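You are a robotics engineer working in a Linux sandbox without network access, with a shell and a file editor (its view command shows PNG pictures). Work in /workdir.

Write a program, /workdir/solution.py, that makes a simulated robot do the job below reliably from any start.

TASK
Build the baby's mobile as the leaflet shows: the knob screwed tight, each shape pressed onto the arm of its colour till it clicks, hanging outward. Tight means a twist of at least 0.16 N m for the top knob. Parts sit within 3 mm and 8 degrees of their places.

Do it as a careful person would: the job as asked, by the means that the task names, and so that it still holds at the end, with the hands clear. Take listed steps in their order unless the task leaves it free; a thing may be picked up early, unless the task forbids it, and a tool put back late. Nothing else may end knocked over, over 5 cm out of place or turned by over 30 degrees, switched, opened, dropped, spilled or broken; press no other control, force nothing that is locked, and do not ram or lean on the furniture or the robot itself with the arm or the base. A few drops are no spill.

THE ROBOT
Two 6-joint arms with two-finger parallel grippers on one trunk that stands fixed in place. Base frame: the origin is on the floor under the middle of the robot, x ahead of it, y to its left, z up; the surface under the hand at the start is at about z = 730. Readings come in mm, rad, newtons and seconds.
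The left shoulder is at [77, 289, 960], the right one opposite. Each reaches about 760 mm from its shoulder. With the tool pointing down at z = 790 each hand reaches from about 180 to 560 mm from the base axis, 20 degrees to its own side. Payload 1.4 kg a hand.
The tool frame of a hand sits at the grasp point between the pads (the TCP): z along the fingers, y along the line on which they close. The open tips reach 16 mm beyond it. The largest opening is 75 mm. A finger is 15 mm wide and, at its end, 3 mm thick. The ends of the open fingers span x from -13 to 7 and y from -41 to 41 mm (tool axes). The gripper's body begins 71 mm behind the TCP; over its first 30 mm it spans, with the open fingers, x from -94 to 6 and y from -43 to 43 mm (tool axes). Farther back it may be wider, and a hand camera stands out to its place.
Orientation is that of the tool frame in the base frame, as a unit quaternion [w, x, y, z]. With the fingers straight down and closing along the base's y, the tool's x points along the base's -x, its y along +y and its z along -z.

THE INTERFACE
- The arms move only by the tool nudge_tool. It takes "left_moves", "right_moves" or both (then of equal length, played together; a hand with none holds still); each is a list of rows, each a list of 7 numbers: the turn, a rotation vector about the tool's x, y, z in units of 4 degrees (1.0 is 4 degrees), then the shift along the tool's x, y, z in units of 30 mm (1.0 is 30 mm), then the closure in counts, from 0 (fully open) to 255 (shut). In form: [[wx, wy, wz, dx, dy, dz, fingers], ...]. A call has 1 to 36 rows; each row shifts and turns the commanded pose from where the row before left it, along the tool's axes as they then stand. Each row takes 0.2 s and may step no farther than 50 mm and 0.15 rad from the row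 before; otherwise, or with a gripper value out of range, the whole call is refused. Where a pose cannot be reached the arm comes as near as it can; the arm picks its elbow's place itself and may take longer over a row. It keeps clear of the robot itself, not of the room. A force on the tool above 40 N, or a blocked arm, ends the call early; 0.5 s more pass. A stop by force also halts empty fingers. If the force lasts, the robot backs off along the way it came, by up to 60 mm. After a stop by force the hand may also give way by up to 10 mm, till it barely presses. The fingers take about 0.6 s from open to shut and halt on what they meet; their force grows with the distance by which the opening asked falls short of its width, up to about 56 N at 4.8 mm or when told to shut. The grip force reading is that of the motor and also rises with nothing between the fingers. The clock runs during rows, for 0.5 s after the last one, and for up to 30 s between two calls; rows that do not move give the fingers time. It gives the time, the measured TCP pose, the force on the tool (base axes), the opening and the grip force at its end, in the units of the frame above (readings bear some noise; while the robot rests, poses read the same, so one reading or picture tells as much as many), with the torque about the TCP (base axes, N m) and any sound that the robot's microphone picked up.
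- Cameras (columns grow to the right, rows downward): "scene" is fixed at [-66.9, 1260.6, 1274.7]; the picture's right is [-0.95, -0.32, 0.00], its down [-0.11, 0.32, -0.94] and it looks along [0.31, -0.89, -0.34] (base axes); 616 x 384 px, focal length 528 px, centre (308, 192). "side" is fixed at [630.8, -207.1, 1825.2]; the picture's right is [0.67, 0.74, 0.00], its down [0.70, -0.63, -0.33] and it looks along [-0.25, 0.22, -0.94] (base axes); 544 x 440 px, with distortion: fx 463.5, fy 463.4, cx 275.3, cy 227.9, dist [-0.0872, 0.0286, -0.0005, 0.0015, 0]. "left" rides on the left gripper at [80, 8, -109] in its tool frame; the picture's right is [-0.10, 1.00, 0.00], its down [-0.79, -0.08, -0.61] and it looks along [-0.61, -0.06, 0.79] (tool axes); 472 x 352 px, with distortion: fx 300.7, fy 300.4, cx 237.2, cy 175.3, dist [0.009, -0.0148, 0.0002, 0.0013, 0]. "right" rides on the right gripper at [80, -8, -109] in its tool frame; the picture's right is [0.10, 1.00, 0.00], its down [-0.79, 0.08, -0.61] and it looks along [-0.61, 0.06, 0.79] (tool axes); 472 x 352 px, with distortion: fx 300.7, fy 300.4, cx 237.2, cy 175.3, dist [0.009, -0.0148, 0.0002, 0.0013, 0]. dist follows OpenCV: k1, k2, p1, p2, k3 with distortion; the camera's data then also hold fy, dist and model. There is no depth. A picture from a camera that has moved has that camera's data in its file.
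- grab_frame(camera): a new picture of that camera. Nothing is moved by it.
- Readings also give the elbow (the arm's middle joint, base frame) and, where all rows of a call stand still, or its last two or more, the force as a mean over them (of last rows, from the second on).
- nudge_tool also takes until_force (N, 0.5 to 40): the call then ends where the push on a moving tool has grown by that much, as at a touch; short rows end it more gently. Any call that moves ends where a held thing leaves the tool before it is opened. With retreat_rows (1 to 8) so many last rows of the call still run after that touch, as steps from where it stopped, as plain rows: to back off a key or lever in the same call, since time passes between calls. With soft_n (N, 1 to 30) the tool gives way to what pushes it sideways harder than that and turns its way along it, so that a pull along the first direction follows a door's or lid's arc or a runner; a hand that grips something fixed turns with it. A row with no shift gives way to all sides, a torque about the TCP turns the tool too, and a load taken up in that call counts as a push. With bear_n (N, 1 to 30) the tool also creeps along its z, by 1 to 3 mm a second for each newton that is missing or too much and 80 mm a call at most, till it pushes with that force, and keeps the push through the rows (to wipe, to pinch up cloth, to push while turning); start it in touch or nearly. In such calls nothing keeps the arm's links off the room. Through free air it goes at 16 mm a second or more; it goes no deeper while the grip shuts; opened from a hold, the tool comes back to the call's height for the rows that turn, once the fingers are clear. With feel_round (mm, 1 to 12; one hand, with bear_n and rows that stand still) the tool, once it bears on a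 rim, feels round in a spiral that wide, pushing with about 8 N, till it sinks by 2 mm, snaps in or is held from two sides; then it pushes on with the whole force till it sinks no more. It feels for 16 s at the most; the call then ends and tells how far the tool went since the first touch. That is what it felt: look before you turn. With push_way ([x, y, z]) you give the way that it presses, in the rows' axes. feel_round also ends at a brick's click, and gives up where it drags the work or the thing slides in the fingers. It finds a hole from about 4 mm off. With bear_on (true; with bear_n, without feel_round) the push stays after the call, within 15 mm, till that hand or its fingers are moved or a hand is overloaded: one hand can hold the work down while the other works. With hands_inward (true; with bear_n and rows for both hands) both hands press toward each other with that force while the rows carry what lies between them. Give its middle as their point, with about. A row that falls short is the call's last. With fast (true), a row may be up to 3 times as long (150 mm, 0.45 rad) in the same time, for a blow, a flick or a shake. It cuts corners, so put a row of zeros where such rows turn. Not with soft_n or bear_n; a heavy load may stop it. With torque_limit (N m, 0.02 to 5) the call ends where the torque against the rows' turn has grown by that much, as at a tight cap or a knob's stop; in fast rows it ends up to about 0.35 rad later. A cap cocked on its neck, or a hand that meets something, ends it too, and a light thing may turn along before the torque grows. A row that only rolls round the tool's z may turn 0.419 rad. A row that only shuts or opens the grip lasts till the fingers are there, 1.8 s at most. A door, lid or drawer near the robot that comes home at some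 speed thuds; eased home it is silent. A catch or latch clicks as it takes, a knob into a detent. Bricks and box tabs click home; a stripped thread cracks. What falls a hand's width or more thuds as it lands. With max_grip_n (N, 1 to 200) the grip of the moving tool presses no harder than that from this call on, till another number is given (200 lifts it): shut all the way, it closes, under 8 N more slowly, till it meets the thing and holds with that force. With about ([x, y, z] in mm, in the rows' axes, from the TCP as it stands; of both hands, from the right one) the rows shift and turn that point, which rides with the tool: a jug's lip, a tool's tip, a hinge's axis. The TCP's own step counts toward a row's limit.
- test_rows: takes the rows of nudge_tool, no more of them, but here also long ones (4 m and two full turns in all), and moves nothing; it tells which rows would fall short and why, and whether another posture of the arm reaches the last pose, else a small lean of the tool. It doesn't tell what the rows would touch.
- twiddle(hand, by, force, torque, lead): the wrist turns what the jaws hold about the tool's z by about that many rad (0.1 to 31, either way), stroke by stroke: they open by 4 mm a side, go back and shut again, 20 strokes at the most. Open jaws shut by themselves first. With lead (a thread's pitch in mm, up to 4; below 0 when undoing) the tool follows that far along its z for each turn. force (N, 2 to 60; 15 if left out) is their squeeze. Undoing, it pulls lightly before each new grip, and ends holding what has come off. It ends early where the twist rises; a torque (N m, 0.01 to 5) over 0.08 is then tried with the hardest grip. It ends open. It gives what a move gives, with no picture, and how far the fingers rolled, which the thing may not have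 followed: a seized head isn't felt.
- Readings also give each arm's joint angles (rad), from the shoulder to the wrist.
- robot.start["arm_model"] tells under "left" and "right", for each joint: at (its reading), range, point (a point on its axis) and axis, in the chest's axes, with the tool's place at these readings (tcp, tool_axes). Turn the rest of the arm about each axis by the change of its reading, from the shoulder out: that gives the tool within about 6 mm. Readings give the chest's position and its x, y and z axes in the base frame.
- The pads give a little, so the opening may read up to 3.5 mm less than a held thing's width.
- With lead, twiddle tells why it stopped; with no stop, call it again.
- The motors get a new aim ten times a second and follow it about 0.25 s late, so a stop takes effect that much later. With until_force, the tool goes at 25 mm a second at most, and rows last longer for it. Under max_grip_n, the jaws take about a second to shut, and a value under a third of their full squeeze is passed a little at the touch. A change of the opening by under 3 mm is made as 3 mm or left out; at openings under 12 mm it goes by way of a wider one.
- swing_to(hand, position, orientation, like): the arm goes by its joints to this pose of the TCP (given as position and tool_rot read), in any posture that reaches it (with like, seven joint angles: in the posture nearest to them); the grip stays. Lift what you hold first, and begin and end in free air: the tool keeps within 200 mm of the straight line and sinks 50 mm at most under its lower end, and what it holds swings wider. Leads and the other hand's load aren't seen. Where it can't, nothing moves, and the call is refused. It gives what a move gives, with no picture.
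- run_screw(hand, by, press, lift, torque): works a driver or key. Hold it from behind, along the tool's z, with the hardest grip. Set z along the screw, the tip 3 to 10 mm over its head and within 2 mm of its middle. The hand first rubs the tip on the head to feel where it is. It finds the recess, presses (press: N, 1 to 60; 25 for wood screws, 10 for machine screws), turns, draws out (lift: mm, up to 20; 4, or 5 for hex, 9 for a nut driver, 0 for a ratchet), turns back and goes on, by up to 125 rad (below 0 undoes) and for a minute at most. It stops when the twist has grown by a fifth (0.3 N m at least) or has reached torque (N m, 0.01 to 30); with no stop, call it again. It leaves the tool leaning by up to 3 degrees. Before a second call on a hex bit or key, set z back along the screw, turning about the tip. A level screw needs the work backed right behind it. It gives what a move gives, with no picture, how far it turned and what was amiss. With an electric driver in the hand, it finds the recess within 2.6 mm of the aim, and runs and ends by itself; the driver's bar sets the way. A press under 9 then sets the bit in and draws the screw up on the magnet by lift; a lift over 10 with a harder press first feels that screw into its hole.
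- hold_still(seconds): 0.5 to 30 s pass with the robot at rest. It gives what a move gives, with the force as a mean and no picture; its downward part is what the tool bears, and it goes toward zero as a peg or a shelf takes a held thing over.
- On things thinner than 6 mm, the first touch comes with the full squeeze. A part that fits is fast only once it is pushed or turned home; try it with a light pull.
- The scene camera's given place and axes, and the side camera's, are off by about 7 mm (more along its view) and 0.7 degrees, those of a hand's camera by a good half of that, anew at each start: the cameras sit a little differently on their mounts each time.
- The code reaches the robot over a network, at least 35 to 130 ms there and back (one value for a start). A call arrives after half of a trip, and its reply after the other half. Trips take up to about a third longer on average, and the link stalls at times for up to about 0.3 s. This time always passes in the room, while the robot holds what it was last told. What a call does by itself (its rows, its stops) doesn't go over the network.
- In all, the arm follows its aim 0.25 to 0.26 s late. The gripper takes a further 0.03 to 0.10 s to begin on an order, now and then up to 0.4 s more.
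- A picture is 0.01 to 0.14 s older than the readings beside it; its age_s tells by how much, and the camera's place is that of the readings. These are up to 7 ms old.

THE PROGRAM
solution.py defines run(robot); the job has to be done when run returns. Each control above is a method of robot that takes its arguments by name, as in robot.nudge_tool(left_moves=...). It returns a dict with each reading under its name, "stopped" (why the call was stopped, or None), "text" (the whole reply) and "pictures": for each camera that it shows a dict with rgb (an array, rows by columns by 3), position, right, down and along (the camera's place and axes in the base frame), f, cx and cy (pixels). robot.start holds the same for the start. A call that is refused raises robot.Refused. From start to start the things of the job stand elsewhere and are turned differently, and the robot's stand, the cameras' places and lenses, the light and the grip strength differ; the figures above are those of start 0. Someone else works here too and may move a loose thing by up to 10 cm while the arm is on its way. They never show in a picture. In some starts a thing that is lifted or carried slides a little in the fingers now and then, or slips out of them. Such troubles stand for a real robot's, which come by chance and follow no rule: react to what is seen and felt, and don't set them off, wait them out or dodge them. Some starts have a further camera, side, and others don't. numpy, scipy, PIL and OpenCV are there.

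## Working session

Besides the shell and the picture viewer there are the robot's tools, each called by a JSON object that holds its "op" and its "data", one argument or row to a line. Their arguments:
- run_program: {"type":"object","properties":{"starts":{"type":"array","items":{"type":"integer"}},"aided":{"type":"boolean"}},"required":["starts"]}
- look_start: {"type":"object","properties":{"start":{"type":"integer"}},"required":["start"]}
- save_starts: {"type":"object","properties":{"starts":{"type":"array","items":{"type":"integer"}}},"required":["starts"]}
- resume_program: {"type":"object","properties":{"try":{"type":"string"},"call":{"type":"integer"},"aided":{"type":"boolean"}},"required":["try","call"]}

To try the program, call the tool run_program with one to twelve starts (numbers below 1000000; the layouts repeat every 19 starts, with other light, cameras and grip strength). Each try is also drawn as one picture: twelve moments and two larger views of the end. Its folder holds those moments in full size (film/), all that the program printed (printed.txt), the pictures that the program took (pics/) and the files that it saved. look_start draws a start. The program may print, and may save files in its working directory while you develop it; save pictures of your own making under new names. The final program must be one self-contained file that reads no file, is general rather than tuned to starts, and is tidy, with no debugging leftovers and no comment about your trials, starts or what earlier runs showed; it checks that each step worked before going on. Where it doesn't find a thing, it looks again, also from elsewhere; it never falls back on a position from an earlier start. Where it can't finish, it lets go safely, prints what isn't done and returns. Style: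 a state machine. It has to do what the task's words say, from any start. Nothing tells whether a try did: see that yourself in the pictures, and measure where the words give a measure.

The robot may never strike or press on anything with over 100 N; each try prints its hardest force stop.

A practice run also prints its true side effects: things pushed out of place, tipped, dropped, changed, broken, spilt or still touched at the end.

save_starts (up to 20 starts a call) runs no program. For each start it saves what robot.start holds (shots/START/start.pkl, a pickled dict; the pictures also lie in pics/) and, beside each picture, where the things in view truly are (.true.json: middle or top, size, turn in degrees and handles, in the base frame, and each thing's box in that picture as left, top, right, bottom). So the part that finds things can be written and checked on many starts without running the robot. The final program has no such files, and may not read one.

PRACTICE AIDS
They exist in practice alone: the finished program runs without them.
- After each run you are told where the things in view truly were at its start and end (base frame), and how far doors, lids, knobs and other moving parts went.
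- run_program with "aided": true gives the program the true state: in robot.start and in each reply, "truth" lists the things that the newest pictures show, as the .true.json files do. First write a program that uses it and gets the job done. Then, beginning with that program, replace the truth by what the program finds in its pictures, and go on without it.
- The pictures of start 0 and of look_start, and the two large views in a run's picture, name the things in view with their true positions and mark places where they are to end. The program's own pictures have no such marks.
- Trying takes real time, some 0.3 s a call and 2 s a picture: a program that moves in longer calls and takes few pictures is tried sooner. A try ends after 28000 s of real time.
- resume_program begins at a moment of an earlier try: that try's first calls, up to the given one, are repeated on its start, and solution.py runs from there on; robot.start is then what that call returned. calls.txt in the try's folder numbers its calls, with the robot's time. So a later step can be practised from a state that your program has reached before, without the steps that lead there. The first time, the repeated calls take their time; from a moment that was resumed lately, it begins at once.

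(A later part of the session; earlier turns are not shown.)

```bash
cd /workdir; python3 - <<'EOF'
exec(open('dev/ed.py').read())
s=open('src/i_job.py').read()
a=s.index('    # -- Turning the knob and the mobile');b=s.index('    # -- Ending')
new='''    # -- Turning the knob, and with it the mobile

    def come_over_knob(self, degrees):
        """Brings a hand over the knob, to the start of its best stroke of at most these degrees."""
        world = self.world
        level = world.pose("foot") @ upright(world.value["mast"]) @ world.value["knob"] @ frame(KNOB_WAIST)
        side, self.stroke_start = plan_stroke(world, level, degrees)
        if side is None:
            raise Setback("no hand reaches the knob")
        hand, planned = self.hands[side], carried(world.pose("knob"), KNOB_WAIST)
        self.hand = hand
        hand.open(KNOB_OPENING)
        hand.travel(hand.reach(frame(planned - level[:3, 3]) @ self.stroke_start @ shift(z=-KNOB_BACK_OFF)))
        hand.look()
        if "foot" not in world.sure or norm(carried(world.pose("knob"), KNOB_WAIST) - planned) > 9:
            raise Setback("the mobile isn't where it was")

    def take_knob(self, degrees):
        """Grips the knob. Gives the tool's poses in a stroke of at most these degrees, with the mast upright."""
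        world, hand, centre = self.world, self.hand, carried(self.world.pose("knob"), KNOB_WAIST)
        self.strokes += 1
        if self.strokes > MOST_STROKES:
            raise Setback("the strokes don't get anywhere")
        tool = frame(centre - carried(self.stroke_start, PAD)) @ self.stroke_start
        hand.line(tool, 8)
        hand.settle(tool, PAD, 1.3, 3)
        hand.grip()
        log('top grip', hand.opening, self.cell.reply[hand.side + '_finger_force'])
        if abs(hand.opening - 28) > 4.5:
            raise Setback("the knob isn't between the fingers")
        tool = frame((world.pose("foot")[:3, 3] - centre) * (1, 1, 0)) @ tool
        stroke = stroke_from(world, hand.side, world.pose("foot"), tool, degrees, KNOB_BACK_OFF, 0.06)
        if STROKE_STEP * len(stroke) < min(45, degrees):
            raise Setback("the hand can't turn the knob from here")
        return stroke

    def turned_since(self, yaw, hands):
        """Looks how the mobile stands. Gives the degrees by which it has turned clockwise from this yaw."""
        sights = [hand.sight() for hand in hands]
        if not any(sight.find_mobile(15) for sight in sights):
            raise Setback("the mobile's arms don't show")
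        for sight in sights:
            sight.study()
        return (yaw - yaw_of(self.world.pose("mast")) + 30) % 360 - 30

    def tighten(self):
        """Brings one hand over the knob, and the other to where it can watch.

        This is done once more at the end, since the strokes also set the mast upright.
        """
        world, self.proofs = self.world, 0
        self.come_over_knob(LONG_STROKE)
        stroke = stroke_from(world, self.hand.side, world.pose("knob"), self.stroke_start, LONG_STROKE, KNOB_BACK_OFF)
        postures = [self.hand.reach(tool) for tool in stroke[::6]]
        self.watch(world.middle("knob") - 20 * UP, 0.6, (320, 430), through=PARTS, others=postures)
        self.hand.other.look()
        return State.STROKE

    def stroke(self):
        """Turns the knob once. It is tight when it is down and has twice withstood the twist that is asked for.

        The foot slips on the felt only at a greater twist than that, the more so as the hand bears down on it.
        """
        world, hand = self.world, self.hand
        stroke = self.take_knob(75 if self.proofs else LONG_STROKE)
        hand.sweep(stroke, (-7 if self.proofs else -2) * UP)
        strained, degrees = hand.torque[2] > TIGHT, STROKE_STEP * (len(stroke) - 1)
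        log('stroke', len(stroke), hand.force, hand.torque)
        if self.proofs:
            hand.push(stroke[-1], 0 * UP, PAD)
        hand.open(KNOB_OPENING)
        world.value["knob"] = shift(z=max(STACK_TOP, world.value["knob"][2, 3] - THREAD_PITCH * degrees / 360))
        world.loosen("knob", spread(0, 0.4, 0.2, 0))
        world.loosen("mast", WOBBLE)
        dragged = self.turned_since(yaw_of(world.pose("mast")), (hand.other, hand))
        log('turned %.0f of %.0f' % (dragged, degrees), 'knob', world.value['knob'][:3, 3], 'foot', world.pose('foot')[:3, 3], world.pose('mast')[:2, 2] * 57, full('knob'))
        self.proofs += (strained or dragged > 12) and world.value["knob"][2, 3] < STACK_TOP + 1.5
        if self.proofs == 2:
            self.tight = self.upright = True
            hand.line(hand.pose @ shift(z=-KNOB_BACK_OFF))
            return State.CHOOSE
        hand.sweep([*stroke[::-3], stroke[0]], fast=True)
        return State.STROKE

    def turn(self):
        """Turns the mobile on the felt by its tight knob, on which the fingers slip a little.

        As it turns it slides easily, and is drawn back toward its site.
        """
        world, yaw, wanted = self.world, yaw_of(self.world.pose("mast")), min(self.turn_left + STROKE_STEP, LONG_STROKE)
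        self.come_over_knob(wanted)
        hand, stroke = self.hand, self.take_knob(wanted)
        degrees = STROKE_STEP * (len(stroke) - 2)
        pull = (self.site - world.pose("foot")[:3, 3]) * (1, 1, 0)
        pull *= min(1, degrees / 15 / (norm(pull) + 1e-6))
        stroke = [frame(pull * part) @ tool for part, tool in zip(np.linspace(0, 1, len(stroke)), stroke)]
        world.loosen("foot", spread(3, 0, 0, 6))
        world.value["foot"] = frame(pull) @ world.value["foot"] @ spin(UP, -degrees)
        world.reset("mast", upright(world.value["mast"]), 4 * WOBBLE)
        hand.sweep(stroke)
        log('hub stroke', degrees, self.turn_left, hand.force, hand.torque, hand.miss(stroke[-1], PAD))
        hand.settle(stroke[-1], PAD, 1.0, 2)
        hand.open(KNOB_OPENING)
        hand.line(hand.pose @ shift(z=-KNOB_BACK_OFF))
        self.turn_left -= self.turned_since(yaw, [hand])
        log('after turn', world.pose('foot')[:3, 3], world.pose('mast')[:2, 2] * 57, full('foot'), full('mast'), self.turn_left)
        if self.turn_left > 10:
            return State.TURN
        world.sure.discard("foot")
        return State.CHOOSE

'''
open('src/i_job.py','w').write(s[:a]+new+s[b:])
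sub('TOP_OPENING = 52.0\n','''KNOB_OPENING = 52.0
KNOB_WAIST = 12 * UP
LONG_STROKE = 200  # degrees
MOST_STROKES = 80
''')
sub('''def plan_stroke(world, centre, azimuths, degrees, back_off):''','''def plan_stroke(world, centre, degrees):''')
sub('''product(SIDES, (0, 10, 20, 30), azimuths):''','''product(SIDES, (0, 10, 20, 30), range(0, 360, 10)):''')
sub('''        stroke = stroke_from(world, side, centre, tool, degrees, back_off, 0.09)''','''        stroke = stroke_from(world, side, centre, tool, degrees, KNOB_BACK_OFF, 0.09)''')
sub('''GRASP_GAPS = np''','''KNOB_BACK_OFF = BACK_OFF / 2
GRASP_GAPS = np''')
sub('It is only ever turned clockwise, as its arms would drag the knob loose the other way.','It is only ever turned clockwise, as the other way would undo its knob.')
EOF
grep -n 'turned(' src/*.py | head; grep -n 'TOP_OPENING\|follow_stroke\|take_top\|come_over(' src/*.py dev/wrap.py
grep -E '== (TURN|TIGHTEN)' runs/046_start{71,66,59,56}/log.txt | cut -c1-70 | awk -F'[][ ]' '{print $1,$2,$6}' | tr '\n' ';'
```

```text
src/a_head.py:86:def turned(pose, turn, centre=None):
src/d_est.py:185:        level = turned(pose, swing(pose[:3, 2], UP))
src/f_plan.py:416:                ways += [turned(tools, spin(UP, -degrees), place.pose[:3, 3]) for degrees in (45, 90)]
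runs/046_start71/log.txt: 400 TIGHTEN;runs/046_start71/log.txt: 519 TURN;runs/046_start71/log.txt: 533 TURN;runs/046_start71/log.txt: 623 TURN;runs/046_start71/log.txt: 636 TURN;runs/046_start71/log.txt: 687 TURN;runs/046_start71/log.txt: 700 TURN;runs/046_start71/log.txt: 799 TURN;runs/046_start71/log.txt: 812 TURN;runs/046_start71/log.txt: 883 TURN;runs/046_start71/log.txt: 897 TURN;runs/046_start71/log.txt: 972 TIGHTEN;runs/046_start66/log.txt: 374 TIGHTEN;runs/046_start66/log.txt: 562 TURN;runs/046_start66/log.txt: 577 TURN;runs/046_start66/log.txt: 590 TURN;runs/046_start66/log.txt: 726 TURN;runs/046_start66/log.txt: 741 TURN;runs/046_start66/log.txt: 756 TURN;runs/046_start66/log.txt: 870 TURN;runs/046_start66/log.txt: 930 TURN;runs/046_start66/log.txt: 1045 TIGHTEN;runs/046_start59/log.txt: 336 TIGHTEN;runs/046_start59/log.txt: 459 TURN;runs/046_start59/log.txt: 470 TURN;runs/046_start59/log.txt: 483 TURN;runs/046_start59/log.txt: 571 TURN;runs/046_start59/log.txt: 584 TURN;runs/046_start59/log.txt: 597 TURN;runs/046_start59/log.txt: 708 TURN;runs/046_start59/log.txt: 721 TURN;runs/046_start59/log.txt: 734 TURN;runs/046_start59/log.txt: 772 TURN;runs/046_start59/log.txt: 783 TURN;runs/046_start59/log.txt: 796 TURN;runs/046_start59/log.txt: 810 TURN;runs/046_start59/log.txt: 860 TURN;runs/046_start59/log.txt: 874 TURN;runs/046_start59/log.txt: 951 TIGHTEN;runs/046_start56/log.txt: 334 TIGHTEN;runs/046_start56/log.txt: 557 TURN;runs/046_start56/log.txt: 610 TURN;runs/046_start56/log.txt: 624 TURN;runs/046_start56/log.txt: 637 TURN;runs/046_start56/log.txt: 650 TURN;runs/046_start56/log.txt: 664 TURN;runs/046_start56/log.txt: 676 TURN;runs/046_start56/log.txt: 688 TURN;runs/046_start56/log.txt: 788 TURN;runs/046_start56/log.txt: 961 TIGHTEN;runs/046_start56/log.txt: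 968 TIGHTEN;
```

```bash
cd /workdir; cat > dev/unused.py <<'EOF'
import ast,re,collections,builtins
s=open('solution.py').read();t=ast.parse(s)
words=collections.Counter(re.findall(r'[A-Za-z_]\w*',s))
defs=[]
for n in ast.walk(t):
    if isinstance(n,(ast.FunctionDef,ast.ClassDef)): defs.append(n.name)
    if isinstance(n,ast.Attribute) and isinstance(n.ctx,ast.Store): defs.append(n.attr)
    if isinstance(n,(ast.Import,ast.ImportFrom)): defs+=[(a.asname or a.name) for a in n.names]
for n in t.body:
    if isinstance(n,ast.Assign):
        defs+=[x.id for tt in n.targets for x in ast.walk(tt) if isinstance(x,ast.Name)]
states={m.lower() for m in re.findall(r'^    (\w+) = auto',s,re.M)}
print('unused:',sorted({d for d in defs if words[d]<2 and d not in states and not d.startswith('__')}))
for f in ast.walk(t):
    if isinstance(f,ast.FunctionDef):
        st={x.id for x in ast.walk(f) if isinstance(x,ast.Name) and isinstance(x.ctx,ast.Store)}|{a.arg for a in f.args.args}
        ld={x.id for x in ast.walk(f) if isinstance(x,ast.Name) and isinstance(x.ctx,ast.Load)}
        if st-ld-{'_','self'}: print(f.name,st-ld-{'_','self'})
known=set(dir(builtins))|set(defs)|{x.id for x in ast.walk(t) if isinstance(x,ast.Name) and isinstance(x.ctx,ast.Store)}|{x.arg for x in ast.walk(t) if isinstance(x,ast.arg)}|{x.name for x in ast.walk(t) if isinstance(x,ast.ExceptHandler)}
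print('undefined:',{x.id for x in ast.walk(t) if isinstance(x,ast.Name)}-known)
for k,l in enumerate(s.splitlines()):
    if len(l)>130: print(k+1,len(l),l[:90])
EOF
./mkfinal.py; python3 dev/unused.py
```

```text
2715 lines; 2 over 130; False
unused: ['BOSS_RADIUS', 'KNOB_HEIGHT', 'run']
patches {'count'}
blobs {'count'}
undefined: set()
1836 132             self.cell.take(self.cell.robot.swing_to(hand=self.side, position=self.command[
2223 143             joints = hand.vantage(spot + 12 * UP, distances, lean, 55, through=self.world.
```

```bash
cd /workdir; grep -n 'BOSS_RADIUS\|KNOB_HEIGHT' src/*.py; grep -n 'count' src/e_vis.py; cat src/a_head.py | head -45
```

```text
src/c_mesh.py:150:FOOT_RADIUS, BOSS_RADIUS, BOSS_TOP, SOCKET_DEPTH = 62.0, 22.2, 42.0, 30.0
src/c_mesh.py:153:KNOB_HEIGHT, CAP_RADIUS, CAP_HEIGHT, PLATE_X = 25.0, 9.0, 12.5, 19.0
160:        counted = outline.lengths * outline.outer * (outline.colours != COLOURS.index("steel"))
162:        support, filled, clean = (counted @ value / max(counted.sum(), 1) for value in
166:                     away @ stiffness @ away, counted.sum(), outline.share)
342:        """The patches of a colour that no known thing but one accounts for: pixels, middle and area of each."""
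349:        count, numbers, stats, centres = cv2.connectedComponentsWithStats(mask)
423:        count, numbers, stats, _ = cv2.connectedComponentsWithStats(mask)
"""Builds the table mobile: foot, mast, hub disc, three arms, top knob, six shapes.

The hands' cameras match mesh models of the parts to their pictures. One Kalman filter keeps the parts' poses together
with the errors of both arms, so that every picture also calibrates the arm that took it. A planner chooses grasps and
paths that are free of collisions, and a state machine takes each part from where it lies to its seat and checks it.
Lengths are in mm and angles in rad, unless a name says degrees. A pose is a 4 x 4 matrix.
"""
import copy
from collections import Counter, namedtuple
from contextlib import suppress
from enum import Enum, auto
from functools import lru_cache
from itertools import product

import cv2
import numpy as np
from scipy.spatial import ConvexHull, cKDTree
from scipy.spatial.transform import Rotation

# ---------------------------------------------------------------------------------------------------------------------
# Poses

AHEAD, LEFT, UP = np.eye(3)
DEGREE = np.pi / 180
norm = np.linalg.norm


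def unit(vector):
    return np.asarray(vector, float) / norm(vector)


def frame(position=(0, 0, 0), turn=(0, 0, 0)):
    """The pose with this position and this turn, given as a rotation vector or as a matrix."""
    pose, turn = np.eye(4), np.array(turn, float)
    pose[:3, :3] = turn if turn.ndim == 2 else cv2.Rodrigues(turn)[0]
    pose[:3, 3] = position
    return pose


def shift(x=0.0, y=0.0, z=0.0):
    return frame((x, y, z))


def spin(axis, degrees):
    return frame(turn=axis * degrees * DEGREE)
```

```bash
cd /workdir; python3 - <<'EOF'
exec(open('dev/ed.py').read())
sub('FOOT_RADIUS, BOSS_RADIUS, BOSS_TOP, SOCKET_DEPTH = 62.0, 22.2, 42.0, 30.0','FOOT_RADIUS, BOSS_TOP, SOCKET_DEPTH = 62.0, 42.0, 30.0')
sub('KNOB_HEIGHT, CAP_RADIUS, CAP_HEIGHT, PLATE_X = 25.0, 9.0, 12.5, 19.0','CAP_RADIUS, CAP_HEIGHT, PLATE_X = 9.0, 12.5, 19.0')
sub('count, numbers, stats, centres = cv2','_, numbers, stats, centres = cv2')
sub('count, numbers, stats, _ = cv2','_, numbers, stats, _ = cv2')
sub('''            self.cell.take(self.cell.robot.swing_to(hand=self.side, position=self.command[:3, 3].tolist(), orientation=[w, x, y, z],
                                                    like=self.cell.reply[self.side + "_joint angles"]))''','''            reply = self.cell.robot.swing_to(hand=self.side, position=self.command[:3, 3].tolist(), orientation=[w, x, y, z],
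                                             like=self.cell.reply[self.side + "_joint angles"])
            self.cell.take(reply)''')
sub('''            lean = np.append(RANDOM.normal(0, 0.2, 2), 1)
            joints = hand.vantage(spot + 12 * UP, distances, lean, 55, through=self.world.mobile() if self.sought == "foot" else [self.sought])''','''            lean, sought = np.append(RANDOM.normal(0, 0.2, 2), 1), self.world.mobile() if self.sought == "foot" else [self.sought]
            joints = hand.vantage(spot + 12 * UP, distances, lean, 55, through=sought)''')
EOF
./mkfinal.py; python3 dev/unused.py; grep -n 'BOSS_RADIUS\|KNOB_HEIGHT' dev/wrap.py dev/dbg.py dev/plib.py dev/replay.py; ./mk.py; rm -rf src_047; cp -r src src_047
```

```text
2716 lines; 0 over 130; False
unused: ['run']
undefined: set()
```

{"op": "run_program", "data": {
  "starts": [89,85,63,64,67,69,72,73,74,75,77,90],
  "aided": true
}}

```text
start 89: the program ran to its end; ended at 2651 s after 1399 calls; force stops 1, the hardest at 62 N; side effects: none; picture: runs/047_start89/film.png
truly, at the start (base frame, mm): weighted foot middle [476.0, 2.0, 760.0], turned -75.0 degrees; mobile mast middle [275.0, 15.0, 749.0], turned 117.0 degrees; hub disc middle [514.0, 302.0, 743.0], turned -123.0 degrees; yellow and blue arm middle [425.0, 305.0, 748.0], turned -90.0 degrees; pink and teal arm middle [292.0, 289.0, 748.0], turned 92.0 degrees; orange and purple arm middle [360.0, 305.0, 748.0], turned 90.0 degrees; top knob middle [573.0, 376.0, 742.0], turned -78.0 degrees; yellow hanging star middle [531.0, -163.0, 743.0], turned -15.0 degrees; blue hanging cloud middle [335.0, -370.0, 799.0], turned 0.0 degrees; pink hanging heart middle [249.0, -204.0, 744.0], turned -118.0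 degrees; teal hanging fish middle [465.0, -370.0, 800.0], turned 0.0 degrees; orange hanging sun middle [316.0, -292.0, 745.0], turned -112.0 degrees; purple hanging moon middle [557.0, -309.0, 753.0], turned 0.0 degrees; green project board middle [375.0, 15.0, 782.0], turned -90.0 degrees; baby mobile leaflet middle [716.0, 59.0, 863.0], turned -91.0 degrees
truly, at the end (base frame, mm): weighted foot middle [377.0, 92.0, 760.0], turned 38.0 degrees; mobile mast middle [377.0, 92.0, 856.0], turned -86.0 degrees; hub disc middle [377.0, 92.0, 915.0], turned -27.0 degrees; yellow and blue arm middle [377.0, 92.0, 928.0], turned -87.0 degrees; pink and teal arm middle [377.0, 92.0, 938.0], turned -28.0 degrees; orange and purple arm middle [377.0, 92.0, 948.0], turned 32.0 degrees; top knob middle [377.0, 92.0, 961.0], turned 21.0 degrees; yellow hanging star middle [382.0, -20.0, 897.0], turned -89.0 degrees; blue hanging cloud middle [372.0, 204.0, 903.0], turned -89.0 degrees; pink hanging heart middle [476.0, 40.0, 907.0], turned -28.0 degrees; teal hanging fish middle [278.0, 144.0, 913.0], turned -27.0 degrees; orange hanging sun middle [472.0, 152.0, 915.0], turned 32.0 degrees; purple hanging moon middle [279.0, 37.0, 915.0], turned 31.0 degrees
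[229 398s] pick (orange/purple arm): the left hand was stopped: stopped in row 6 (left hand): the held thing left the tool; the commanded pose is now the measured one
[830 1597s] carry (moon): its seat isn't where it was
[1049 1938s] hang_on (moon): it doesn't go onto its seat
[1282 2415s] pick (sun): the right hand was stopped: stopped in row 1 (right hand): the force on the tool passed its limit at 62 N (the readings are from after the stop); the commanded pose is now the measured one
[1399 2651s] The mobile is built.
calls 1399 clock 2651 real 3907 cpu 437

start 85: the program ran to its end; ended at 1658 s after 812 calls; force stops 0; side effects: none; picture: runs/047_start85/film.png
truly, at the start (base frame, mm): weighted foot middle [385.0, -182.0, 760.0], turned 91.0 degrees; mobile mast middle [265.0, -69.0, 749.0], turned 95.0 degrees; hub disc middle [509.0, 248.0, 743.0], turned -53.0 degrees; yellow and blue arm middle [432.0, 264.0, 748.0], turned -96.0 degrees; pink and teal arm middle [290.0, 220.0, 748.0], turned -91.0 degrees; orange and purple arm middle [355.0, 219.0, 748.0], turned 89.0 degrees; top knob middle [447.0, 49.0, 751.0], turned 117.0 degrees; yellow hanging star middle [509.0, -141.0, 740.0], turned -172.0 degrees; blue hanging cloud middle [319.0, -455.0, 799.0], turned -1.0 degrees; pink hanging heart middle [264.0, -372.0, 744.0], turned 92.0 degrees; teal hanging fish middle [449.0, -458.0, 800.0], turned -1.0 degrees; orange hanging sun middle [217.0, -298.0, 742.0], turned 179.0 degrees; purple hanging moon middle [463.0, -7.0, 755.0], turned 6.0 degrees; green project board middle [365.0, -71.0, 782.0], turned -91.0 degrees; baby mobile leaflet middle [688.0, -132.0, 863.0], turned -92.0 degrees
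truly, at the end (base frame, mm): weighted foot middle [302.0, -59.0, 760.0], turned 36.0 degrees; mobile mast middle [302.0, -59.0, 856.0], turned 155.0 degrees; hub disc middle [302.0, -59.0, 915.0], turned 154.0 degrees; yellow and blue arm middle [302.0, -59.0, 928.0], turned 34.0 degrees; pink and teal arm middle [302.0, -59.0, 938.0], turned 94.0 degrees; orange and purple arm middle [302.0, -59.0, 948.0], turned 154.0 degrees; top knob middle [302.0, -59.0, 961.0], turned -45.0 degrees; yellow hanging star middle [395.0, 3.0, 897.0], turned 30.0 degrees; blue hanging cloud middle [209.0, -122.0, 903.0], turned 36.0 degrees; pink hanging heart middle [294.0, 53.0, 907.0], turned 92.0 degrees; teal hanging fish middle [309.0, -171.0, 913.0], turned 90.0 degrees; orange hanging sun middle [217.0, -298.0, 742.0], turned 179.0 degrees; purple hanging moon middle [400.0, -114.0, 915.0], turned 154.0 degrees; green project board middle [365.0, -71.0, 782.0], turned -91.0 degrees
[796 1548s] choose (sun): no grasp in reach
[800 1579s] choose (sun): no grasp in reach
[804 1605s] choose (sun): no grasp in reach
[808 1631s] choose (sun): no grasp in reach
[812 1658s] choose (sun): no grasp in reach
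calls 812 clock 1658 real 2514 cpu 316

start 63: the program ran to its end; ended at 1601 s after 840 calls; force stops 0; side effects: none; picture: runs/047_start63/film.png
truly, at the start (base frame, mm): weighted foot middle [380.0, -246.0, 760.0], turned 98.0 degrees; mobile mast middle [275.0, -135.0, 749.0], turned 91.0 degrees; hub disc middle [609.0, 217.0, 734.0], turned -63.0 degrees; yellow and blue arm middle [423.0, 90.0, 748.0], turned -83.0 degrees; pink and teal arm middle [295.0, 155.0, 748.0], turned -90.0 degrees; orange and purple arm middle [360.0, 155.0, 748.0], turned 90.0 degrees; top knob middle [525.0, 145.0, 751.0], turned 122.0 degrees; yellow hanging star middle [537.0, -162.0, 741.0], turned 3.0 degrees; blue hanging cloud middle [335.0, -520.0, 799.0], turned 0.0 degrees; pink hanging heart middle [309.0, -580.0, 740.0], turned 93.0 degrees; teal hanging fish middle [465.0, -520.0, 800.0], turned 0.0 degrees; orange hanging sun middle [244.0, -473.0, 744.0], turned 180.0 degrees; purple hanging moon middle [569.0, -439.0, 752.0], turned 0.0 degrees; green project board middle [375.0, -135.0, 782.0], turned -90.0 degrees
truly, at the end (base frame, mm): weighted foot middle [292.0, -46.0, 760.0], turned -119.0 degrees; mobile mast middle [292.0, -46.0, 856.0], turned -64.0 degrees; hub disc middle [292.0, -46.0, 915.0], turned -125.0 degrees; yellow and blue arm middle [292.0, -46.0, 928.0], turned 175.0 degrees; pink and teal arm middle [292.0, -46.0, 938.0], turned -125.0 degrees; orange and purple arm middle [292.0, -46.0, 948.0], turned -65.0 degrees; top knob middle [292.0, -46.0, 961.0], turned 9.0 degrees; yellow hanging star middle [180.0, -36.0, 897.0], turned 173.0 degrees; blue hanging cloud middle [403.0, -56.0, 903.0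], turned 173.0 degrees; pink hanging heart middle [227.0, -138.0, 907.0], turned -127.0 degrees; teal hanging fish middle [356.0, 45.0, 913.0], turned -127.0 degrees; orange hanging sun middle [339.0, -148.0, 915.0], turned -65.0 degrees; purple hanging moon middle [249.0, 58.0, 915.0], turned -65.0 degrees; toddler t-shirt middle [508.0, 488.0, 765.0], its own corners (two of the hem, then the upper outer ends) [[415.0, 464.0, 734.0], [508.0, 458.0, 731.0], [584.0, 423.0, 733.0], [476.0, 583.0, 731.0]], the middle of its top edge [599.0, 529.0, 739.0], 22% lying open; green project board middle [375.0, -135.0, 782.0], turned -90.0 degrees
[795 1505s] release (sun): the right hand was stopped: row 3 (row 3: the arm would meet the robot's body; short by 4.0 mm and 0.0 rad)
[840 1601s] The mobile is built.
calls 840 clock 1601 real 2380 cpu 213

start 64: the program ran to its end; ended at 1574 s after 851 calls; force stops 0; side effects: none; picture: runs/047_start64/film.png
truly, at the start (base frame, mm): weighted foot middle [545.0, 31.0, 760.0], turned 78.0 degrees; mobile mast middle [327.0, 6.0, 749.0], turned 123.0 degrees; hub disc middle [534.0, 183.0, 743.0], turned -6.0 degrees; yellow and blue arm middle [470.0, 299.0, 748.0], turned -89.0 degrees; pink and teal arm middle [316.0, 303.0, 748.0], turned -88.0 degrees; orange and purple arm middle [405.0, 298.0, 748.0], turned 91.0 degrees; top knob middle [569.0, 369.0, 751.0], turned 158.0 degrees; yellow hanging star middle [461.0, -357.0, 745.0], turned 5.0 degrees; blue hanging cloud middle [396.0, -378.0, 799.0], turned 1.0 degrees; pink hanging heart middle [298.0, -252.0, 744.0], turned -137.0 degrees; teal hanging fish middle [526.0, -375.0, 800.0], turned 1.0 degrees; orange hanging sun middle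 [423.0, -303.0, 745.0], turned -32.0 degrees; purple hanging moon middle [606.0, -371.0, 755.0], turned -25.0 degrees; green project board middle [427.0, 8.0, 782.0], turned -89.0 degrees
truly, at the end (base frame, mm): weighted foot middle [317.0, 54.0, 760.0], turned -12.0 degrees; mobile mast middle [316.0, 54.0, 856.0], turned 103.0 degrees; hub disc middle [317.0, 54.0, 915.0], turned -77.0 degrees; yellow and blue arm middle [316.0, 54.0, 928.0], turned 102.0 degrees; pink and teal arm middle [316.0, 54.0, 938.0], turned 162.0 degrees; orange and purple arm middle [316.0, 54.0, 948.0], turned -138.0 degrees; top knob middle [316.0, 54.0, 961.0], turned 86.0 degrees; yellow hanging star middle [293.0, 164.0, 897.0], turned 102.0 degrees; blue hanging cloud middle [340.0, -55.0, 903.0], turned 104.0 degrees; pink hanging heart middle [210.0, 89.0, 907.0], turned 159.0 degrees; teal hanging fish middle [423.0, 19.0, 913.0], turned 160.0 degrees; orange hanging sun middle [233.0, -21.0, 915.0], turned -141.0 degrees; purple hanging moon middle [403.0, 125.0, 915.0], turned -141.0 degrees
[807 1481s] stroke (knob): the left hand was stopped: row 1 (row 1: the arm can't take that pose from this posture; short by 0.0 mm and 0.07 rad)
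[851 1574s] The mobile is built.
calls 851 clock 1574 real 2328 cpu 196

start 67: the program ran to its end; ended at 1535 s after 834 calls; force stops 0; side effects: none; picture: runs/047_start67/film.png
truly, at the start (base frame, mm): weighted foot middle [473.0, -91.0, 760.0], turned 161.0 degrees; mobile mast middle [316.0, -58.0, 749.0], turned 104.0 degrees; hub disc middle [582.0, 153.0, 743.0], turned 19.0 degrees; yellow and blue arm middle [482.0, 310.0, 748.0], turned -94.0 degrees; pink and teal arm middle [296.0, 299.0, 748.0], turned 88.0 degrees; orange and purple arm middle [412.0, 229.0, 748.0], turned 88.0 degrees; top knob middle [589.0, 338.0, 751.0], turned 52.0 degrees; yellow hanging star middle [565.0, -243.0, 741.0], turned 18.0 degrees; blue hanging cloud middle [362.0, -445.0, 799.0], turned -2.0 degrees; pink hanging heart middle [289.0, -468.0, 744.0], turned 103.0 degrees; teal hanging fish middle [492.0, -450.0, 800.0], turned -2.0 degrees; orange hanging sun middle [365.0, -514.0, 745.0], turned 156.0 degrees; purple hanging moon middle [565.0, -366.0, 755.0], turned 3.0 degrees; green project board middle [416.0, -61.0, 782.0], turned -92.0 degrees
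truly, at the end (base frame, mm): weighted foot middle [307.0, 48.0, 760.0], turned 124.0 degrees; mobile mast middle [307.0, 48.0, 856.0], turned 179.0 degrees; hub disc middle [307.0, 47.0, 915.0], turned -123.0 degrees; yellow and blue arm middle [307.0, 48.0, 928.0], turned 57.0 degrees; pink and teal arm middle [307.0, 47.0, 938.0], turned 117.0 degrees; orange and purple arm middle [307.0, 47.0, 948.0], turned 177.0 degrees; top knob middle [307.0, 48.0, 961.0], turned -132.0 degrees; yellow hanging star middle [368.0, 142.0, 897.0], turned 55.0 degrees; blue hanging cloud middle [246.0, -47.0, 903.0], turned 57.0 degrees; pink hanging heart middle [255.0, 147.0, 907.0], turned 118.0 degrees; teal hanging fish middle [358.0, -52.0, 913.0], turned 116.0 degrees; orange hanging sun middle [195.0, 53.0, 915.0], turned 175.0 degrees; purple hanging moon middle [419.0, 37.0, 915.0], turned 177.0 degrees
[77 137s] pick (foot): it has been moved
[634 1178s] pick (moon): out of the right hand's reach
[834 1535s] The mobile is built.
calls 834 clock 1535 real 2230 cpu 161

start 69: the program ran to its end; ended at 1750 s after 882 calls; force stops 0; side effects: none; picture: runs/047_start69/film.png
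truly, at the start (base frame, mm): weighted foot middle [375.0, -227.0, 760.0], turned -86.0 degrees; mobile mast middle [275.0, -135.0, 749.0], turned 90.0 degrees; hub disc middle [533.0, 3.0, 743.0], turned 113.0 degrees; yellow and blue arm middle [425.0, 155.0, 748.0], turned -90.0 degrees; pink and teal arm middle [269.0, 177.0, 748.0], turned -89.0 degrees; orange and purple arm middle [360.0, 155.0, 748.0], turned 90.0 degrees; top knob middle [481.0, 151.0, 751.0], turned -43.0 degrees; yellow hanging star middle [520.0, -214.0, 745.0], turned 98.0 degrees; blue hanging cloud middle [336.0, -520.0, 799.0], turned 0.0 degrees; pink hanging heart middle [263.0, -469.0, 744.0], turned 133.0 degrees; teal hanging fish middle [466.0, -520.0, 800.0], turned 0.0 degrees; orange hanging sun middle [315.0, -349.0, 745.0], turned 109.0 degrees; purple hanging moon middle [425.0, -432.0, 755.0], turned 178.0 degrees; green project board middle [375.0, -135.0, 782.0], turned -90.0 degrees
truly, at the end (base frame, mm): weighted foot middle [372.0, -41.0, 760.0], turned -64.0 degrees; mobile mast middle [372.0, -41.0, 856.0], turned 172.0 degrees; hub disc middle [371.0, -41.0, 915.0], turned -11.0 degrees; yellow and blue arm middle [372.0, -41.0, 928.0], turned 169.0 degrees; pink and teal arm middle [372.0, -41.0, 938.0], turned -131.0 degrees; orange and purple arm middle [372.0, -41.0, 948.0], turned -72.0 degrees; top knob middle [371.0, -41.0, 961.0], turned 135.0 degrees; yellow hanging star middle [262.0, -19.0, 897.0], turned 168.0 degrees; blue hanging cloud middle [481.0, -62.0, 903.0], turned 168.0 degrees; pink hanging heart middle [297.0, -124.0, 907.0], turned -134.0 degrees; teal hanging fish middle [446.0, 43.0, 913.0], turned -134.0 degrees; orange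 hanging sun middle [406.0, -147.0, 915.0], turned -74.0 degrees; purple hanging moon middle [342.0, 67.0, 915.0], turned -72.0 degrees; toddler t-shirt middle [508.0, 488.0, 765.0], its own corners (two of the hem, then the upper outer ends) [[415.0, 464.0, 734.0], [508.0, 458.0, 731.0], [584.0, 423.0, 733.0], [476.0, 584.0, 731.0]], the middle of its top edge [599.0, 529.0, 739.0], 22% lying open; green project board middle [375.0, -135.0, 782.0], turned -90.0 degrees
[882 1750s] The mobile is built.
calls 882 clock 1750 real 2568 cpu 224

start 72: the program ran to its end; ended at 1837 s after 903 calls; force stops 0; side effects: none; picture: runs/047_start72/film.png
truly, at the start (base frame, mm): weighted foot middle [475.0, 24.0, 760.0], turned 87.0 degrees; mobile mast middle [320.0, 87.0, 749.0], turned 104.0 degrees; hub disc middle [738.0, 360.0, 734.0], turned -4.0 degrees; yellow and blue arm middle [468.0, 378.0, 748.0], turned -90.0 degrees; pink and teal arm middle [325.0, 460.0, 748.0], turned 79.0 degrees; orange and purple arm middle [403.0, 378.0, 748.0], turned 90.0 degrees; top knob middle [470.0, 189.0, 751.0], turned 61.0 degrees; yellow hanging star middle [489.0, -167.0, 745.0], turned 93.0 degrees; blue hanging cloud middle [383.0, -297.0, 799.0], turned 0.0 degrees; pink hanging heart middle [303.0, -128.0, 744.0], turned -104.0 degrees; teal hanging fish middle [513.0, -297.0, 800.0], turned 0.0 degrees; orange hanging sun middle [315.0, -178.0, 745.0], turned -172.0 degrees; purple hanging moon middle [575.0, -359.0, 755.0], turned -50.0 degrees; green project board middle [420.0, 88.0, 782.0], turned -90.0 degrees
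truly, at the end (base frame, mm): weighted foot middle [313.0, 78.0, 760.0], turned 14.0 degrees; mobile mast middle [313.0, 78.0, 856.0], turned -171.0 degrees; hub disc middle [313.0, 77.0, 915.0], turned 8.0 degrees; yellow and blue arm middle [313.0, 77.0, 928.0], turned -112.0 degrees; pink and teal arm middle [313.0, 77.0, 938.0], turned -52.0 degrees; orange and purple arm middle [313.0, 77.0, 948.0], turned 7.0 degrees; top knob middle [313.0, 78.0, 961.0], turned 122.0 degrees; yellow hanging star middle [270.0, -26.0, 897.0], turned -116.0 degrees; blue hanging cloud middle [355.0, 181.0, 903.0], turned -111.0 degrees; pink hanging heart middle [381.0, -11.0, 908.0], turned -57.0 degrees; teal hanging fish middle [245.0, 166.0, 913.0], turned -56.0 degrees; orange hanging sun middle [424.0, 92.0, 915.0], turned 5.0 degrees; purple hanging moon middle [201.0, 68.0, 915.0], turned 7.0 degrees
[319 588s] choose (knob): no grasp in reach
[613 1166s] press (heart): out of the right hand's reach
[903 1837s] The mobile is built.
calls 903 clock 1837 real 2787 cpu 277

start 73: the program ran to its end; ended at 1631 s after 868 calls; force stops 0; side effects: none; picture: runs/047_start73/film.png
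truly, at the start (base frame, mm): weighted foot middle [419.0, -164.0, 760.0], turned -115.0 degrees; mobile mast middle [271.0, -89.0, 749.0], turned 104.0 degrees; hub disc middle [522.0, -28.0, 743.0], turned 176.0 degrees; yellow and blue arm middle [504.0, 327.0, 748.0], turned 30.0 degrees; pink and teal arm middle [287.0, 202.0, 748.0], turned -89.0 degrees; orange and purple arm middle [352.0, 291.0, 748.0], turned 85.0 degrees; top knob middle [425.0, 54.0, 751.0], turned 16.0 degrees; yellow hanging star middle [427.0, -528.0, 745.0], turned 3.0 degrees; blue hanging cloud middle [338.0, -473.0, 799.0], turned 1.0 degrees; pink hanging heart middle [234.0, -262.0, 745.0], turned -128.0 degrees; teal hanging fish middle [468.0, -471.0, 800.0], turned 1.0 degrees; orange hanging sun middle [280.0, -452.0, 745.0], turned 43.0 degrees; purple hanging moon middle [493.0, -364.0, 755.0], turned 111.0 degrees; green project board middle [371.0, -87.0, 782.0], turned -89.0 degrees; baby mobile leaflet middle [689.0, -32.0, 863.0], turned -87.0 degrees
truly, at the end (base frame, mm): weighted foot middle [359.0, 37.0, 760.0], turned -144.0 degrees; mobile mast middle [359.0, 37.0, 856.0], turned -89.0 degrees; hub disc middle [359.0, 37.0, 915.0], turned 149.0 degrees; yellow and blue arm middle [359.0, 37.0, 928.0], turned -90.0 degrees; pink and teal arm middle [359.0, 37.0, 938.0], turned -31.0 degrees; orange and purple arm middle [359.0, 37.0, 948.0], turned 29.0 degrees; top knob middle [359.0, 37.0, 961.0], turned 25.0 degrees; yellow hanging star middle [358.0, -75.0, 897.0], turned -92.0 degrees; blue hanging cloud middle [360.0, 149.0, 903.0], turned -92.0 degrees; pink hanging heart middle [455.0, -20.0, 907.0], turned -31.0 degrees; teal hanging fish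 middle [263.0, 95.0, 913.0], turned -34.0 degrees; orange hanging sun middle [457.0, 92.0, 915.0], turned 27.0 degrees; purple hanging moon middle [259.0, -13.0, 915.0], turned 29.0 degrees; toddler t-shirt middle [508.0, 538.0, 765.0], its own corners (two of the hem, then the upper outer ends) [[415.0, 514.0, 734.0], [508.0, 508.0, 731.0], [584.0, 473.0, 733.0], [476.0, 633.0, 731.0]], the middle of its top edge [599.0, 579.0, 739.0], 22% lying open; green project board middle [371.0, -87.0, 782.0], turned -89.0 degrees
[127 228s] pick (disc): it has been moved
[766 1417s] carry (star): the left hand was stopped: stopped in row 7 (left hand): the held thing left the tool; the commanded pose is now the measured one
[868 1631s] The mobile is built.
calls 868 clock 1631 real 2408 cpu 195

start 74: the program ran to its end; ended at 1646 s after 871 calls; force stops 0; side effects: none; picture: runs/047_start74/film.png
truly, at the start (base frame, mm): weighted foot middle [478.0, -80.0, 760.0], turned 46.0 degrees; mobile mast middle [325.0, 15.0, 749.0], turned 103.0 degrees; hub disc middle [548.0, 52.0, 743.0], turned 94.0 degrees; yellow and blue arm middle [623.0, 383.0, 739.0], turned -87.0 degrees; pink and teal arm middle [324.0, 328.0, 748.0], turned -73.0 degrees; orange and purple arm middle [410.0, 305.0, 748.0], turned 90.0 degrees; top knob middle [492.0, 293.0, 751.0], turned 50.0 degrees; yellow hanging star middle [582.0, -369.0, 745.0], turned 97.0 degrees; blue hanging cloud middle [385.0, -370.0, 799.0], turned 0.0 degrees; pink hanging heart middle [285.0, -387.0, 742.0], turned 180.0 degrees; teal hanging fish middle [515.0, -371.0, 800.0], turned 0.0 degrees; orange hanging sun middle [314.0, -277.0, 745.0], turned -72.0 degrees; purple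 hanging moon middle [481.0, 134.0, 755.0], turned 5.0 degrees; green project board middle [425.0, 15.0, 782.0], turned -90.0 degrees
truly, at the end (base frame, mm): weighted foot middle [314.0, 22.0, 760.0], turned 152.0 degrees; mobile mast middle [314.0, 22.0, 856.0], turned -152.0 degrees; hub disc middle [314.0, 22.0, 915.0], turned 147.0 degrees; yellow and blue arm middle [314.0, 21.0, 928.0], turned -93.0 degrees; pink and teal arm middle [314.0, 22.0, 938.0], turned -33.0 degrees; orange and purple arm middle [314.0, 21.0, 948.0], turned 27.0 degrees; top knob middle [314.0, 22.0, 961.0], turned 73.0 degrees; yellow hanging star middle [307.0, -90.0, 897.0], turned -93.0 degrees; blue hanging cloud middle [320.0, 133.0, 903.0], turned -96.0 degrees; pink hanging heart middle [407.0, -40.0, 907.0], turned -37.0 degrees; teal hanging fish middle [220.0, 83.0, 913.0], turned -35.0 degrees; orange hanging sun middle [414.0, 72.0, 915.0], turned 28.0 degrees; purple hanging moon middle [211.0, -24.0, 915.0], turned 27.0 degrees
[259 457s] pick (orange/purple arm): the left hand was stopped: stopped in row 6 (left hand): the held thing left the tool; the commanded pose is now the measured one
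[281 494s] carry (orange/purple arm): the left hand was stopped: stopped in row 8 (left hand): the held thing left the tool; the commanded pose is now the measured one
[871 1646s] The mobile is built.
calls 871 clock 1646 real 2440 cpu 183

start 75: the program ran to its end; ended at 2112 s after 1098 calls; force stops 0; side effects: none; picture: runs/047_start75/film.png
truly, at the start (base frame, mm): weighted foot middle [508.0, 52.0, 760.0], turned -90.0 degrees; mobile mast middle [368.0, 52.0, 749.0], turned 100.0 degrees; hub disc middle [693.0, 323.0, 734.0], turned -159.0 degrees; yellow and blue arm middle [519.0, 342.0, 748.0], turned -90.0 degrees; pink and teal arm middle [378.0, 330.0, 748.0], turned 87.0 degrees; orange and purple arm middle [458.0, 280.0, 748.0], turned -92.0 degrees; top knob middle [561.0, 156.0, 751.0], turned 144.0 degrees; yellow hanging star middle [628.0, -58.0, 740.0], turned 135.0 degrees; blue hanging cloud middle [427.0, -333.0, 799.0], turned 0.0 degrees; pink hanging heart middle [351.0, -121.0, 744.0], turned -156.0 degrees; teal hanging fish middle [557.0, -334.0, 800.0], turned 0.0 degrees; orange hanging sun middle [365.0, -224.0, 745.0], turned 42.0 degrees; purple hanging moon middle [653.0, -214.0, 750.0], turned 0.0 degrees; green project board middle [468.0, 52.0, 782.0], turned -90.0 degrees
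truly, at the end (base frame, mm): weighted foot middle [358.0, 98.0, 760.0], turned 130.0 degrees; mobile mast middle [358.0, 98.0, 856.0], turned 65.0 degrees; hub disc middle [359.0, 98.0, 915.0], turned -56.0 degrees; yellow and blue arm middle [359.0, 98.0, 928.0], turned -56.0 degrees; pink and teal arm middle [358.0, 98.0, 938.0], turned 4.0 degrees; orange and purple arm middle [359.0, 98.0, 948.0], turned 64.0 degrees; top knob middle [358.0, 98.0, 961.0], turned -94.0 degrees; yellow hanging star middle [421.0, 5.0, 897.0], turned -59.0 degrees; blue hanging cloud middle [296.0, 191.0, 903.0], turned -59.0 degrees; pink hanging heart middle [470.0, 105.0, 907.0], turned 1.0 degrees; teal hanging fish middle [247.0, 91.0, 913.0], turned 3.0 degrees; orange hanging sun middle [408.0, 198.0, 915.0], turned 64.0 degrees; purple hanging moon middle [304.0, 0.0, 915.0], turned 62.0 degrees
[129 222s] slide_on (mast): out of the left hand's reach
[171 302s] pick (disc): the fingers are 0 mm apart, not 52
[178 312s] choose (disc): no grasp in reach
[1098 2112s] The mobile is built.
calls 1098 clock 2112 real 3015 cpu 303

start 77: the program ran to its end; ended at 1925 s after 1034 calls; force stops 0; side effects: none; picture: runs/047_start77/film.png
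truly, at the start (base frame, mm): weighted foot middle [438.0, 8.0, 760.0], turned -85.0 degrees; mobile mast middle [317.0, 2.0, 749.0], turned 95.0 degrees; hub disc middle [568.0, 239.0, 743.0], turned -95.0 degrees; yellow and blue arm middle [470.0, 290.0, 748.0], turned -91.0 degrees; pink and teal arm middle [340.0, 292.0, 748.0], turned -91.0 degrees; orange and purple arm middle [405.0, 291.0, 748.0], turned 89.0 degrees; top knob middle [573.0, 16.0, 751.0], turned 159.0 degrees; yellow hanging star middle [577.0, -229.0, 741.0], turned -11.0 degrees; blue hanging cloud middle [373.0, -383.0, 799.0], turned -1.0 degrees; pink hanging heart middle [286.0, -241.0, 744.0], turned -174.0 degrees; teal hanging fish middle [503.0, -385.0, 800.0], turned -1.0 degrees; orange hanging sun middle [338.0, -460.0, 740.0], turned 141.0 degrees; purple hanging moon middle [445.0, -276.0, 755.0], turned -27.0 degrees; green project board middle [417.0, 1.0, 782.0], turned -91.0 degrees
truly, at the end (base frame, mm): weighted foot middle [317.0, 55.0, 760.0], turned -86.0 degrees; mobile mast middle [317.0, 55.0, 856.0], turned 89.0 degrees; hub disc middle [316.0, 55.0, 915.0], turned -152.0 degrees; yellow and blue arm middle [317.0, 55.0, 928.0], turned -33.0 degrees; pink and teal arm middle [317.0, 55.0, 938.0], turned 27.0 degrees; orange and purple arm middle [317.0, 55.0, 948.0], turned 87.0 degrees; top knob middle [317.0, 55.0, 961.0], turned 121.0 degrees; yellow hanging star middle [410.0, -6.0, 897.0], turned -37.0 degrees; blue hanging cloud middle [223.0, 116.0, 903.0], turned -31.0 degrees; pink hanging heart middle [416.0, 107.0, 907.0], turned 27.0 degrees; teal hanging fish middle [217.0, 5.0, 913.0], turned 24.0 degrees; orange hanging sun middle [323.0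, 167.0, 915.0], turned 84.0 degrees; purple hanging moon middle [305.0, -56.0, 915.0], turned 86.0 degrees
[1034 1925s] The mobile is built.
calls 1034 clock 1925 real 2789 cpu 247

start 90: the program ran to its end; ended at 1931 s after 995 calls; force stops 0; side effects: none; picture: runs/047_start90/film.png
truly, at the start (base frame, mm): weighted foot middle [392.0, -76.0, 760.0], turned -33.0 degrees; mobile mast middle [275.0, 11.0, 749.0], turned 94.0 degrees; hub disc middle [636.0, 357.0, 734.0], turned -129.0 degrees; yellow and blue arm middle [425.0, 301.0, 748.0], turned -90.0 degrees; pink and teal arm middle [295.0, 301.0, 748.0], turned -90.0 degrees; orange and purple arm middle [360.0, 301.0, 748.0], turned 90.0 degrees; top knob middle [521.0, 79.0, 751.0], turned 29.0 degrees; yellow hanging star middle [524.0, -329.0, 740.0], turned -153.0 degrees; blue hanging cloud middle [335.0, -374.0, 799.0], turned 0.0 degrees; pink hanging heart middle [268.0, -320.0, 744.0], turned 128.0 degrees; teal hanging fish middle [465.0, -374.0, 800.0], turned 0.0 degrees; orange hanging sun middle [262.0, -413.0, 745.0], turned 11.0 degrees; purple hanging moon middle [513.0, -136.0, 755.0], turned 100.0 degrees; green project board middle [375.0, 11.0, 782.0], turned -90.0 degrees; baby mobile leaflet middle [709.0, 68.0, 863.0], turned -84.0 degrees
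truly, at the end (base frame, mm): weighted foot middle [310.0, 34.0, 760.0], turned 134.0 degrees; mobile mast middle [310.0, 34.0, 856.0], turned 10.0 degrees; hub disc middle [310.0, 34.0, 915.0], turned -50.0 degrees; yellow and blue arm middle [310.0, 34.0, 928.0], turned -111.0 degrees; pink and teal arm middle [310.0, 34.0, 938.0], turned -51.0 degrees; orange and purple arm middle [310.0, 34.0, 948.0], turned 9.0 degrees; top knob middle [310.0, 34.0, 961.0], turned 135.0 degrees; yellow hanging star middle [270.0, -71.0, 897.0], turned -111.0 degrees; blue hanging cloud middle [349.0, 138.0, 903.0], turned -113.0 degrees; pink hanging heart middle [379.0, -54.0, 907.0], turned -55.0 degrees; teal hanging fish middle [240.0, 121.0, 913.0], turned -54.0 degrees; orange hanging sun middle [420.0, 52.0, 915.0], turned 11.0 degrees; purple hanging moon middle [198.0, 21.0, 915.0], turned 8.0 degrees
[148 267s] pick (disc): it has been moved
[758 1468s] press (moon): the right hand was stopped: stopped in row 9 (right hand): the arm was blocked; the commanded pose is now the measured one
[771 1488s] verify (moon): it doesn't show on its seat
[995 1931s] The mobile is built.
calls 995 clock 1931 real 2762 cpu 227
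```

```bash
cd /workdir; cat > dev/y1.py <<'EOF'
j=job_of(sys.argv[1],int(sys.argv[2]));w=j.world;name=sys.argv[3]
print('pose',w.pose(name)[:3].round(2).tolist(),'middle',w.middle(name).round(),'site',j.site,'foot',w.pose('foot')[:3,3].round())
p=Planner(w,name);G=p.grasps
for side in SIDES:
  tools=p.start.pose@G.tools
  jo=w.rough_joints(side,tools);lw=leeway(jo)
  c=p.costs(side,p.start);print(side,len(tools),'reach',(lw>0).sum(),(lw>0.05).sum(),'finite',np.isfinite(c).sum())
  rows=[]
  for k in np.flatnonzero(lw>-0.02):
    op=G.widths[k]+2*FINGER_PLAY
    g=p.obstacles[side].gaps(jo[k],op,tools[k])
    if (g-GRASP_GAPS).min()>-25:
        ways=[way for part in (1,0.3,0.65) for way in (tools[k]@shift(z=-part*BACK_OFF),shift(z=part*LIFT)@tools[k])]
        gs=np.array([p.obstacles[side].gaps(w.rough_joints(side,e),op,e) for e in ways])
        rows.append((round(min((g-GRASP_GAPS).min(),(gs.min(0)-GRASP_GAPS).min()),1),k,G.widths[k].round(1),G.firm[k],np.degrees(np.arccos(-tools[k][2,2])).round(),lw[k].round(2),c[k].round(1),g[:3].round(1),gs.min(0)[:3].round(1),min(leeway(w.rough_joints(side,np.array(ways)))).round(2)))
  for r in sorted(rows,key=lambda r:-r[0])[:int(sys.argv[4]) if len(sys.argv)>4 else 8]: print('  ',*r)
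EOF
dev/r.sh dev/y1.py 047_start85 800 sun 10;  dev/r.sh dev/y1.py 046_start66 950 sun 5
```

```text
pose [[-0.41, 0.45, 0.79, 260.32], [0.01, -0.87, 0.49, -282.21], [0.91, 0.21, 0.36, 747.34]] middle [ 230. -299.  742.] site [315. -60. 739.] foot [316. -60. 739.]
left 5519 reach 363 349 finite 115
   -8.0 1252 7.6 False 33.0 0.51 0.4 [10.5  4.6  0. ] [21.  -3.9  0. ] 0.51
   -8.0 1253 7.6 False 33.0 0.51 0.4 [13.   3.2  0. ] [23.5 -3.5  0. ] 0.51
   -8.0 1254 7.6 False 33.0 0.51 0.4 [15.1  1.6  0. ] [25.6 -2.9  0. ] 0.51
   -8.0 1437 7.6 False 33.0 0.52 0.4 [ 9.4 12.7  0. ] [19.9  3.3  0. ] 0.52
   -8.0 1438 7.6 False 33.0 0.52 0.4 [11.5 11.1  0. ] [22.   3.3  0. ] 0.52
   -8.0 1579 53.3 False 36.0 0.18 1.9 [ 0.3 29.2  0. ] [10.8 -3.1  0. ] 0.14
   -8.0 1580 53.3 False 36.0 0.2 1.8 [ 2.3 28.   0. ] [12.8 -4.4  0. ] 0.15
   -8.0 1687 53.7 False 35.0 0.46 inf [-7.6 27.2  0. ] [ 2.9 -0.5  0. ] 0.44
   -8.0 1690 53.7 False 30.0 0.22 inf [-7.1 20.   0. ] [3.4 7.  0. ] 0.19
   -8.0 1867 52.2 False 34.0 0.3 inf [-4.1 24.1  0. ] [ 6.4 -4.7  0. ] 0.27
right 5519 reach 724 623 finite 219
   -5.0 1339 7.6 False 9.0 0.46 0.2 [19.8 -2.6  3. ] [30.3  6.4 10.9] 0.47
   -13.0 1505 7.6 False 9.0 0.42 0.2 [16.2 -6.  -5. ] [26.7  4.4  3.5] 0.43
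   -13.3 1506 7.6 False 12.0 0.57 0.2 [ 15.5 -11.8  16.7] [26.  -9.5 16.4] 0.58
   -15.0 1504 7.6 False 9.0 0.42 0.2 [13.8 -8.2 -7. ] [24.3  1.9  1.3] 0.43
   -15.2 3298 53.3 False 18.0 0.52 0.4 [ 0.7 -7.5 -7.2] [11.2 -7.5  2.7] 0.53
   -16.3 1313 7.6 False 23.0 -0.02 inf [13.1 30.  -3.1] [23.6 30.  -8.3] -0.01
   -16.6 3403 53.7 False 17.0 0.54 1.2 [-3.8 -9.5 -8.6] [ 6.7 -9.5 -1. ] 0.54
   -16.8 932 18.0 True 44.0 0.28 2.2 [-7.2 -4.1 27.3] [  2.6 -15.3  22. ] 0.1
   -17.3 707 18.0 False 49.0 0.2 inf [-17.   -2.9   2.6] [ -8.2 -10.1   3.2] 0.02
   -17.6 1503 7.6 False 9.0 0.41 0.2 [ 10.8 -10.8  -9.6] [21.3 -1.1 -1.5] 0.42
pose [[-0.41, 0.45, 0.79, 269.49], [0.01, -0.87, 0.5, -282.08], [0.91, 0.21, 0.35, 747.15]] middle [ 240. -299.  741.] site [305. 130. 739.] foot [304. 109. 739.]
left 5519 reach 363 349 finite 115
   12.5 1242 7.6 False 46.0 0.27 0.8 [12.8 23.4 26.6] [22.1 17.9 26.6] 0.21
   10.8 1241 7.6 False 46.0 0.28 0.8 [11.1 23.4 25.6] [20.4 17.9 25.6] 0.21
   9.0 1426 7.6 False 46.0 0.29 0.8 [ 9.3 23.4 18.7] [18.6 17.7 18.7] 0.23
   8.5 1240 7.6 False 46.0 0.28 0.8 [ 8.8 23.4 24.8] [18.1 17.  24.8] 0.22
   7.3 1425 7.6 False 46.0 0.3 0.8 [ 7.6 23.4 17.6] [16.9 15.7 17.6] 0.24
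right 5519 reach 727 624 finite 216
   -1.1 468 18.0 False 39.0 0.58 1.5 [-0.8  4.8 38.7] [ 9.6  5.5 35.8] 0.4
   -1.5 221 18.0 False 15.0 0.61 0.2 [ 3.6  0.  19.2] [14.1  1.3 20. ] 0.62
   -1.5 223 18.0 True 15.0 0.62 0.2 [ 3.3  0.  21.1] [13.8  1.3 21.5] 0.63
   -1.5 224 18.0 False 15.0 0.6 0.2 [ 4.1  0.  17.1] [14.6  1.3 18.1] 0.6
   -1.7 460 18.0 False 34.0 0.74 1.4 [-1.4  5.8 17.8] [ 9.1 10.6 21.3] 0.58
```

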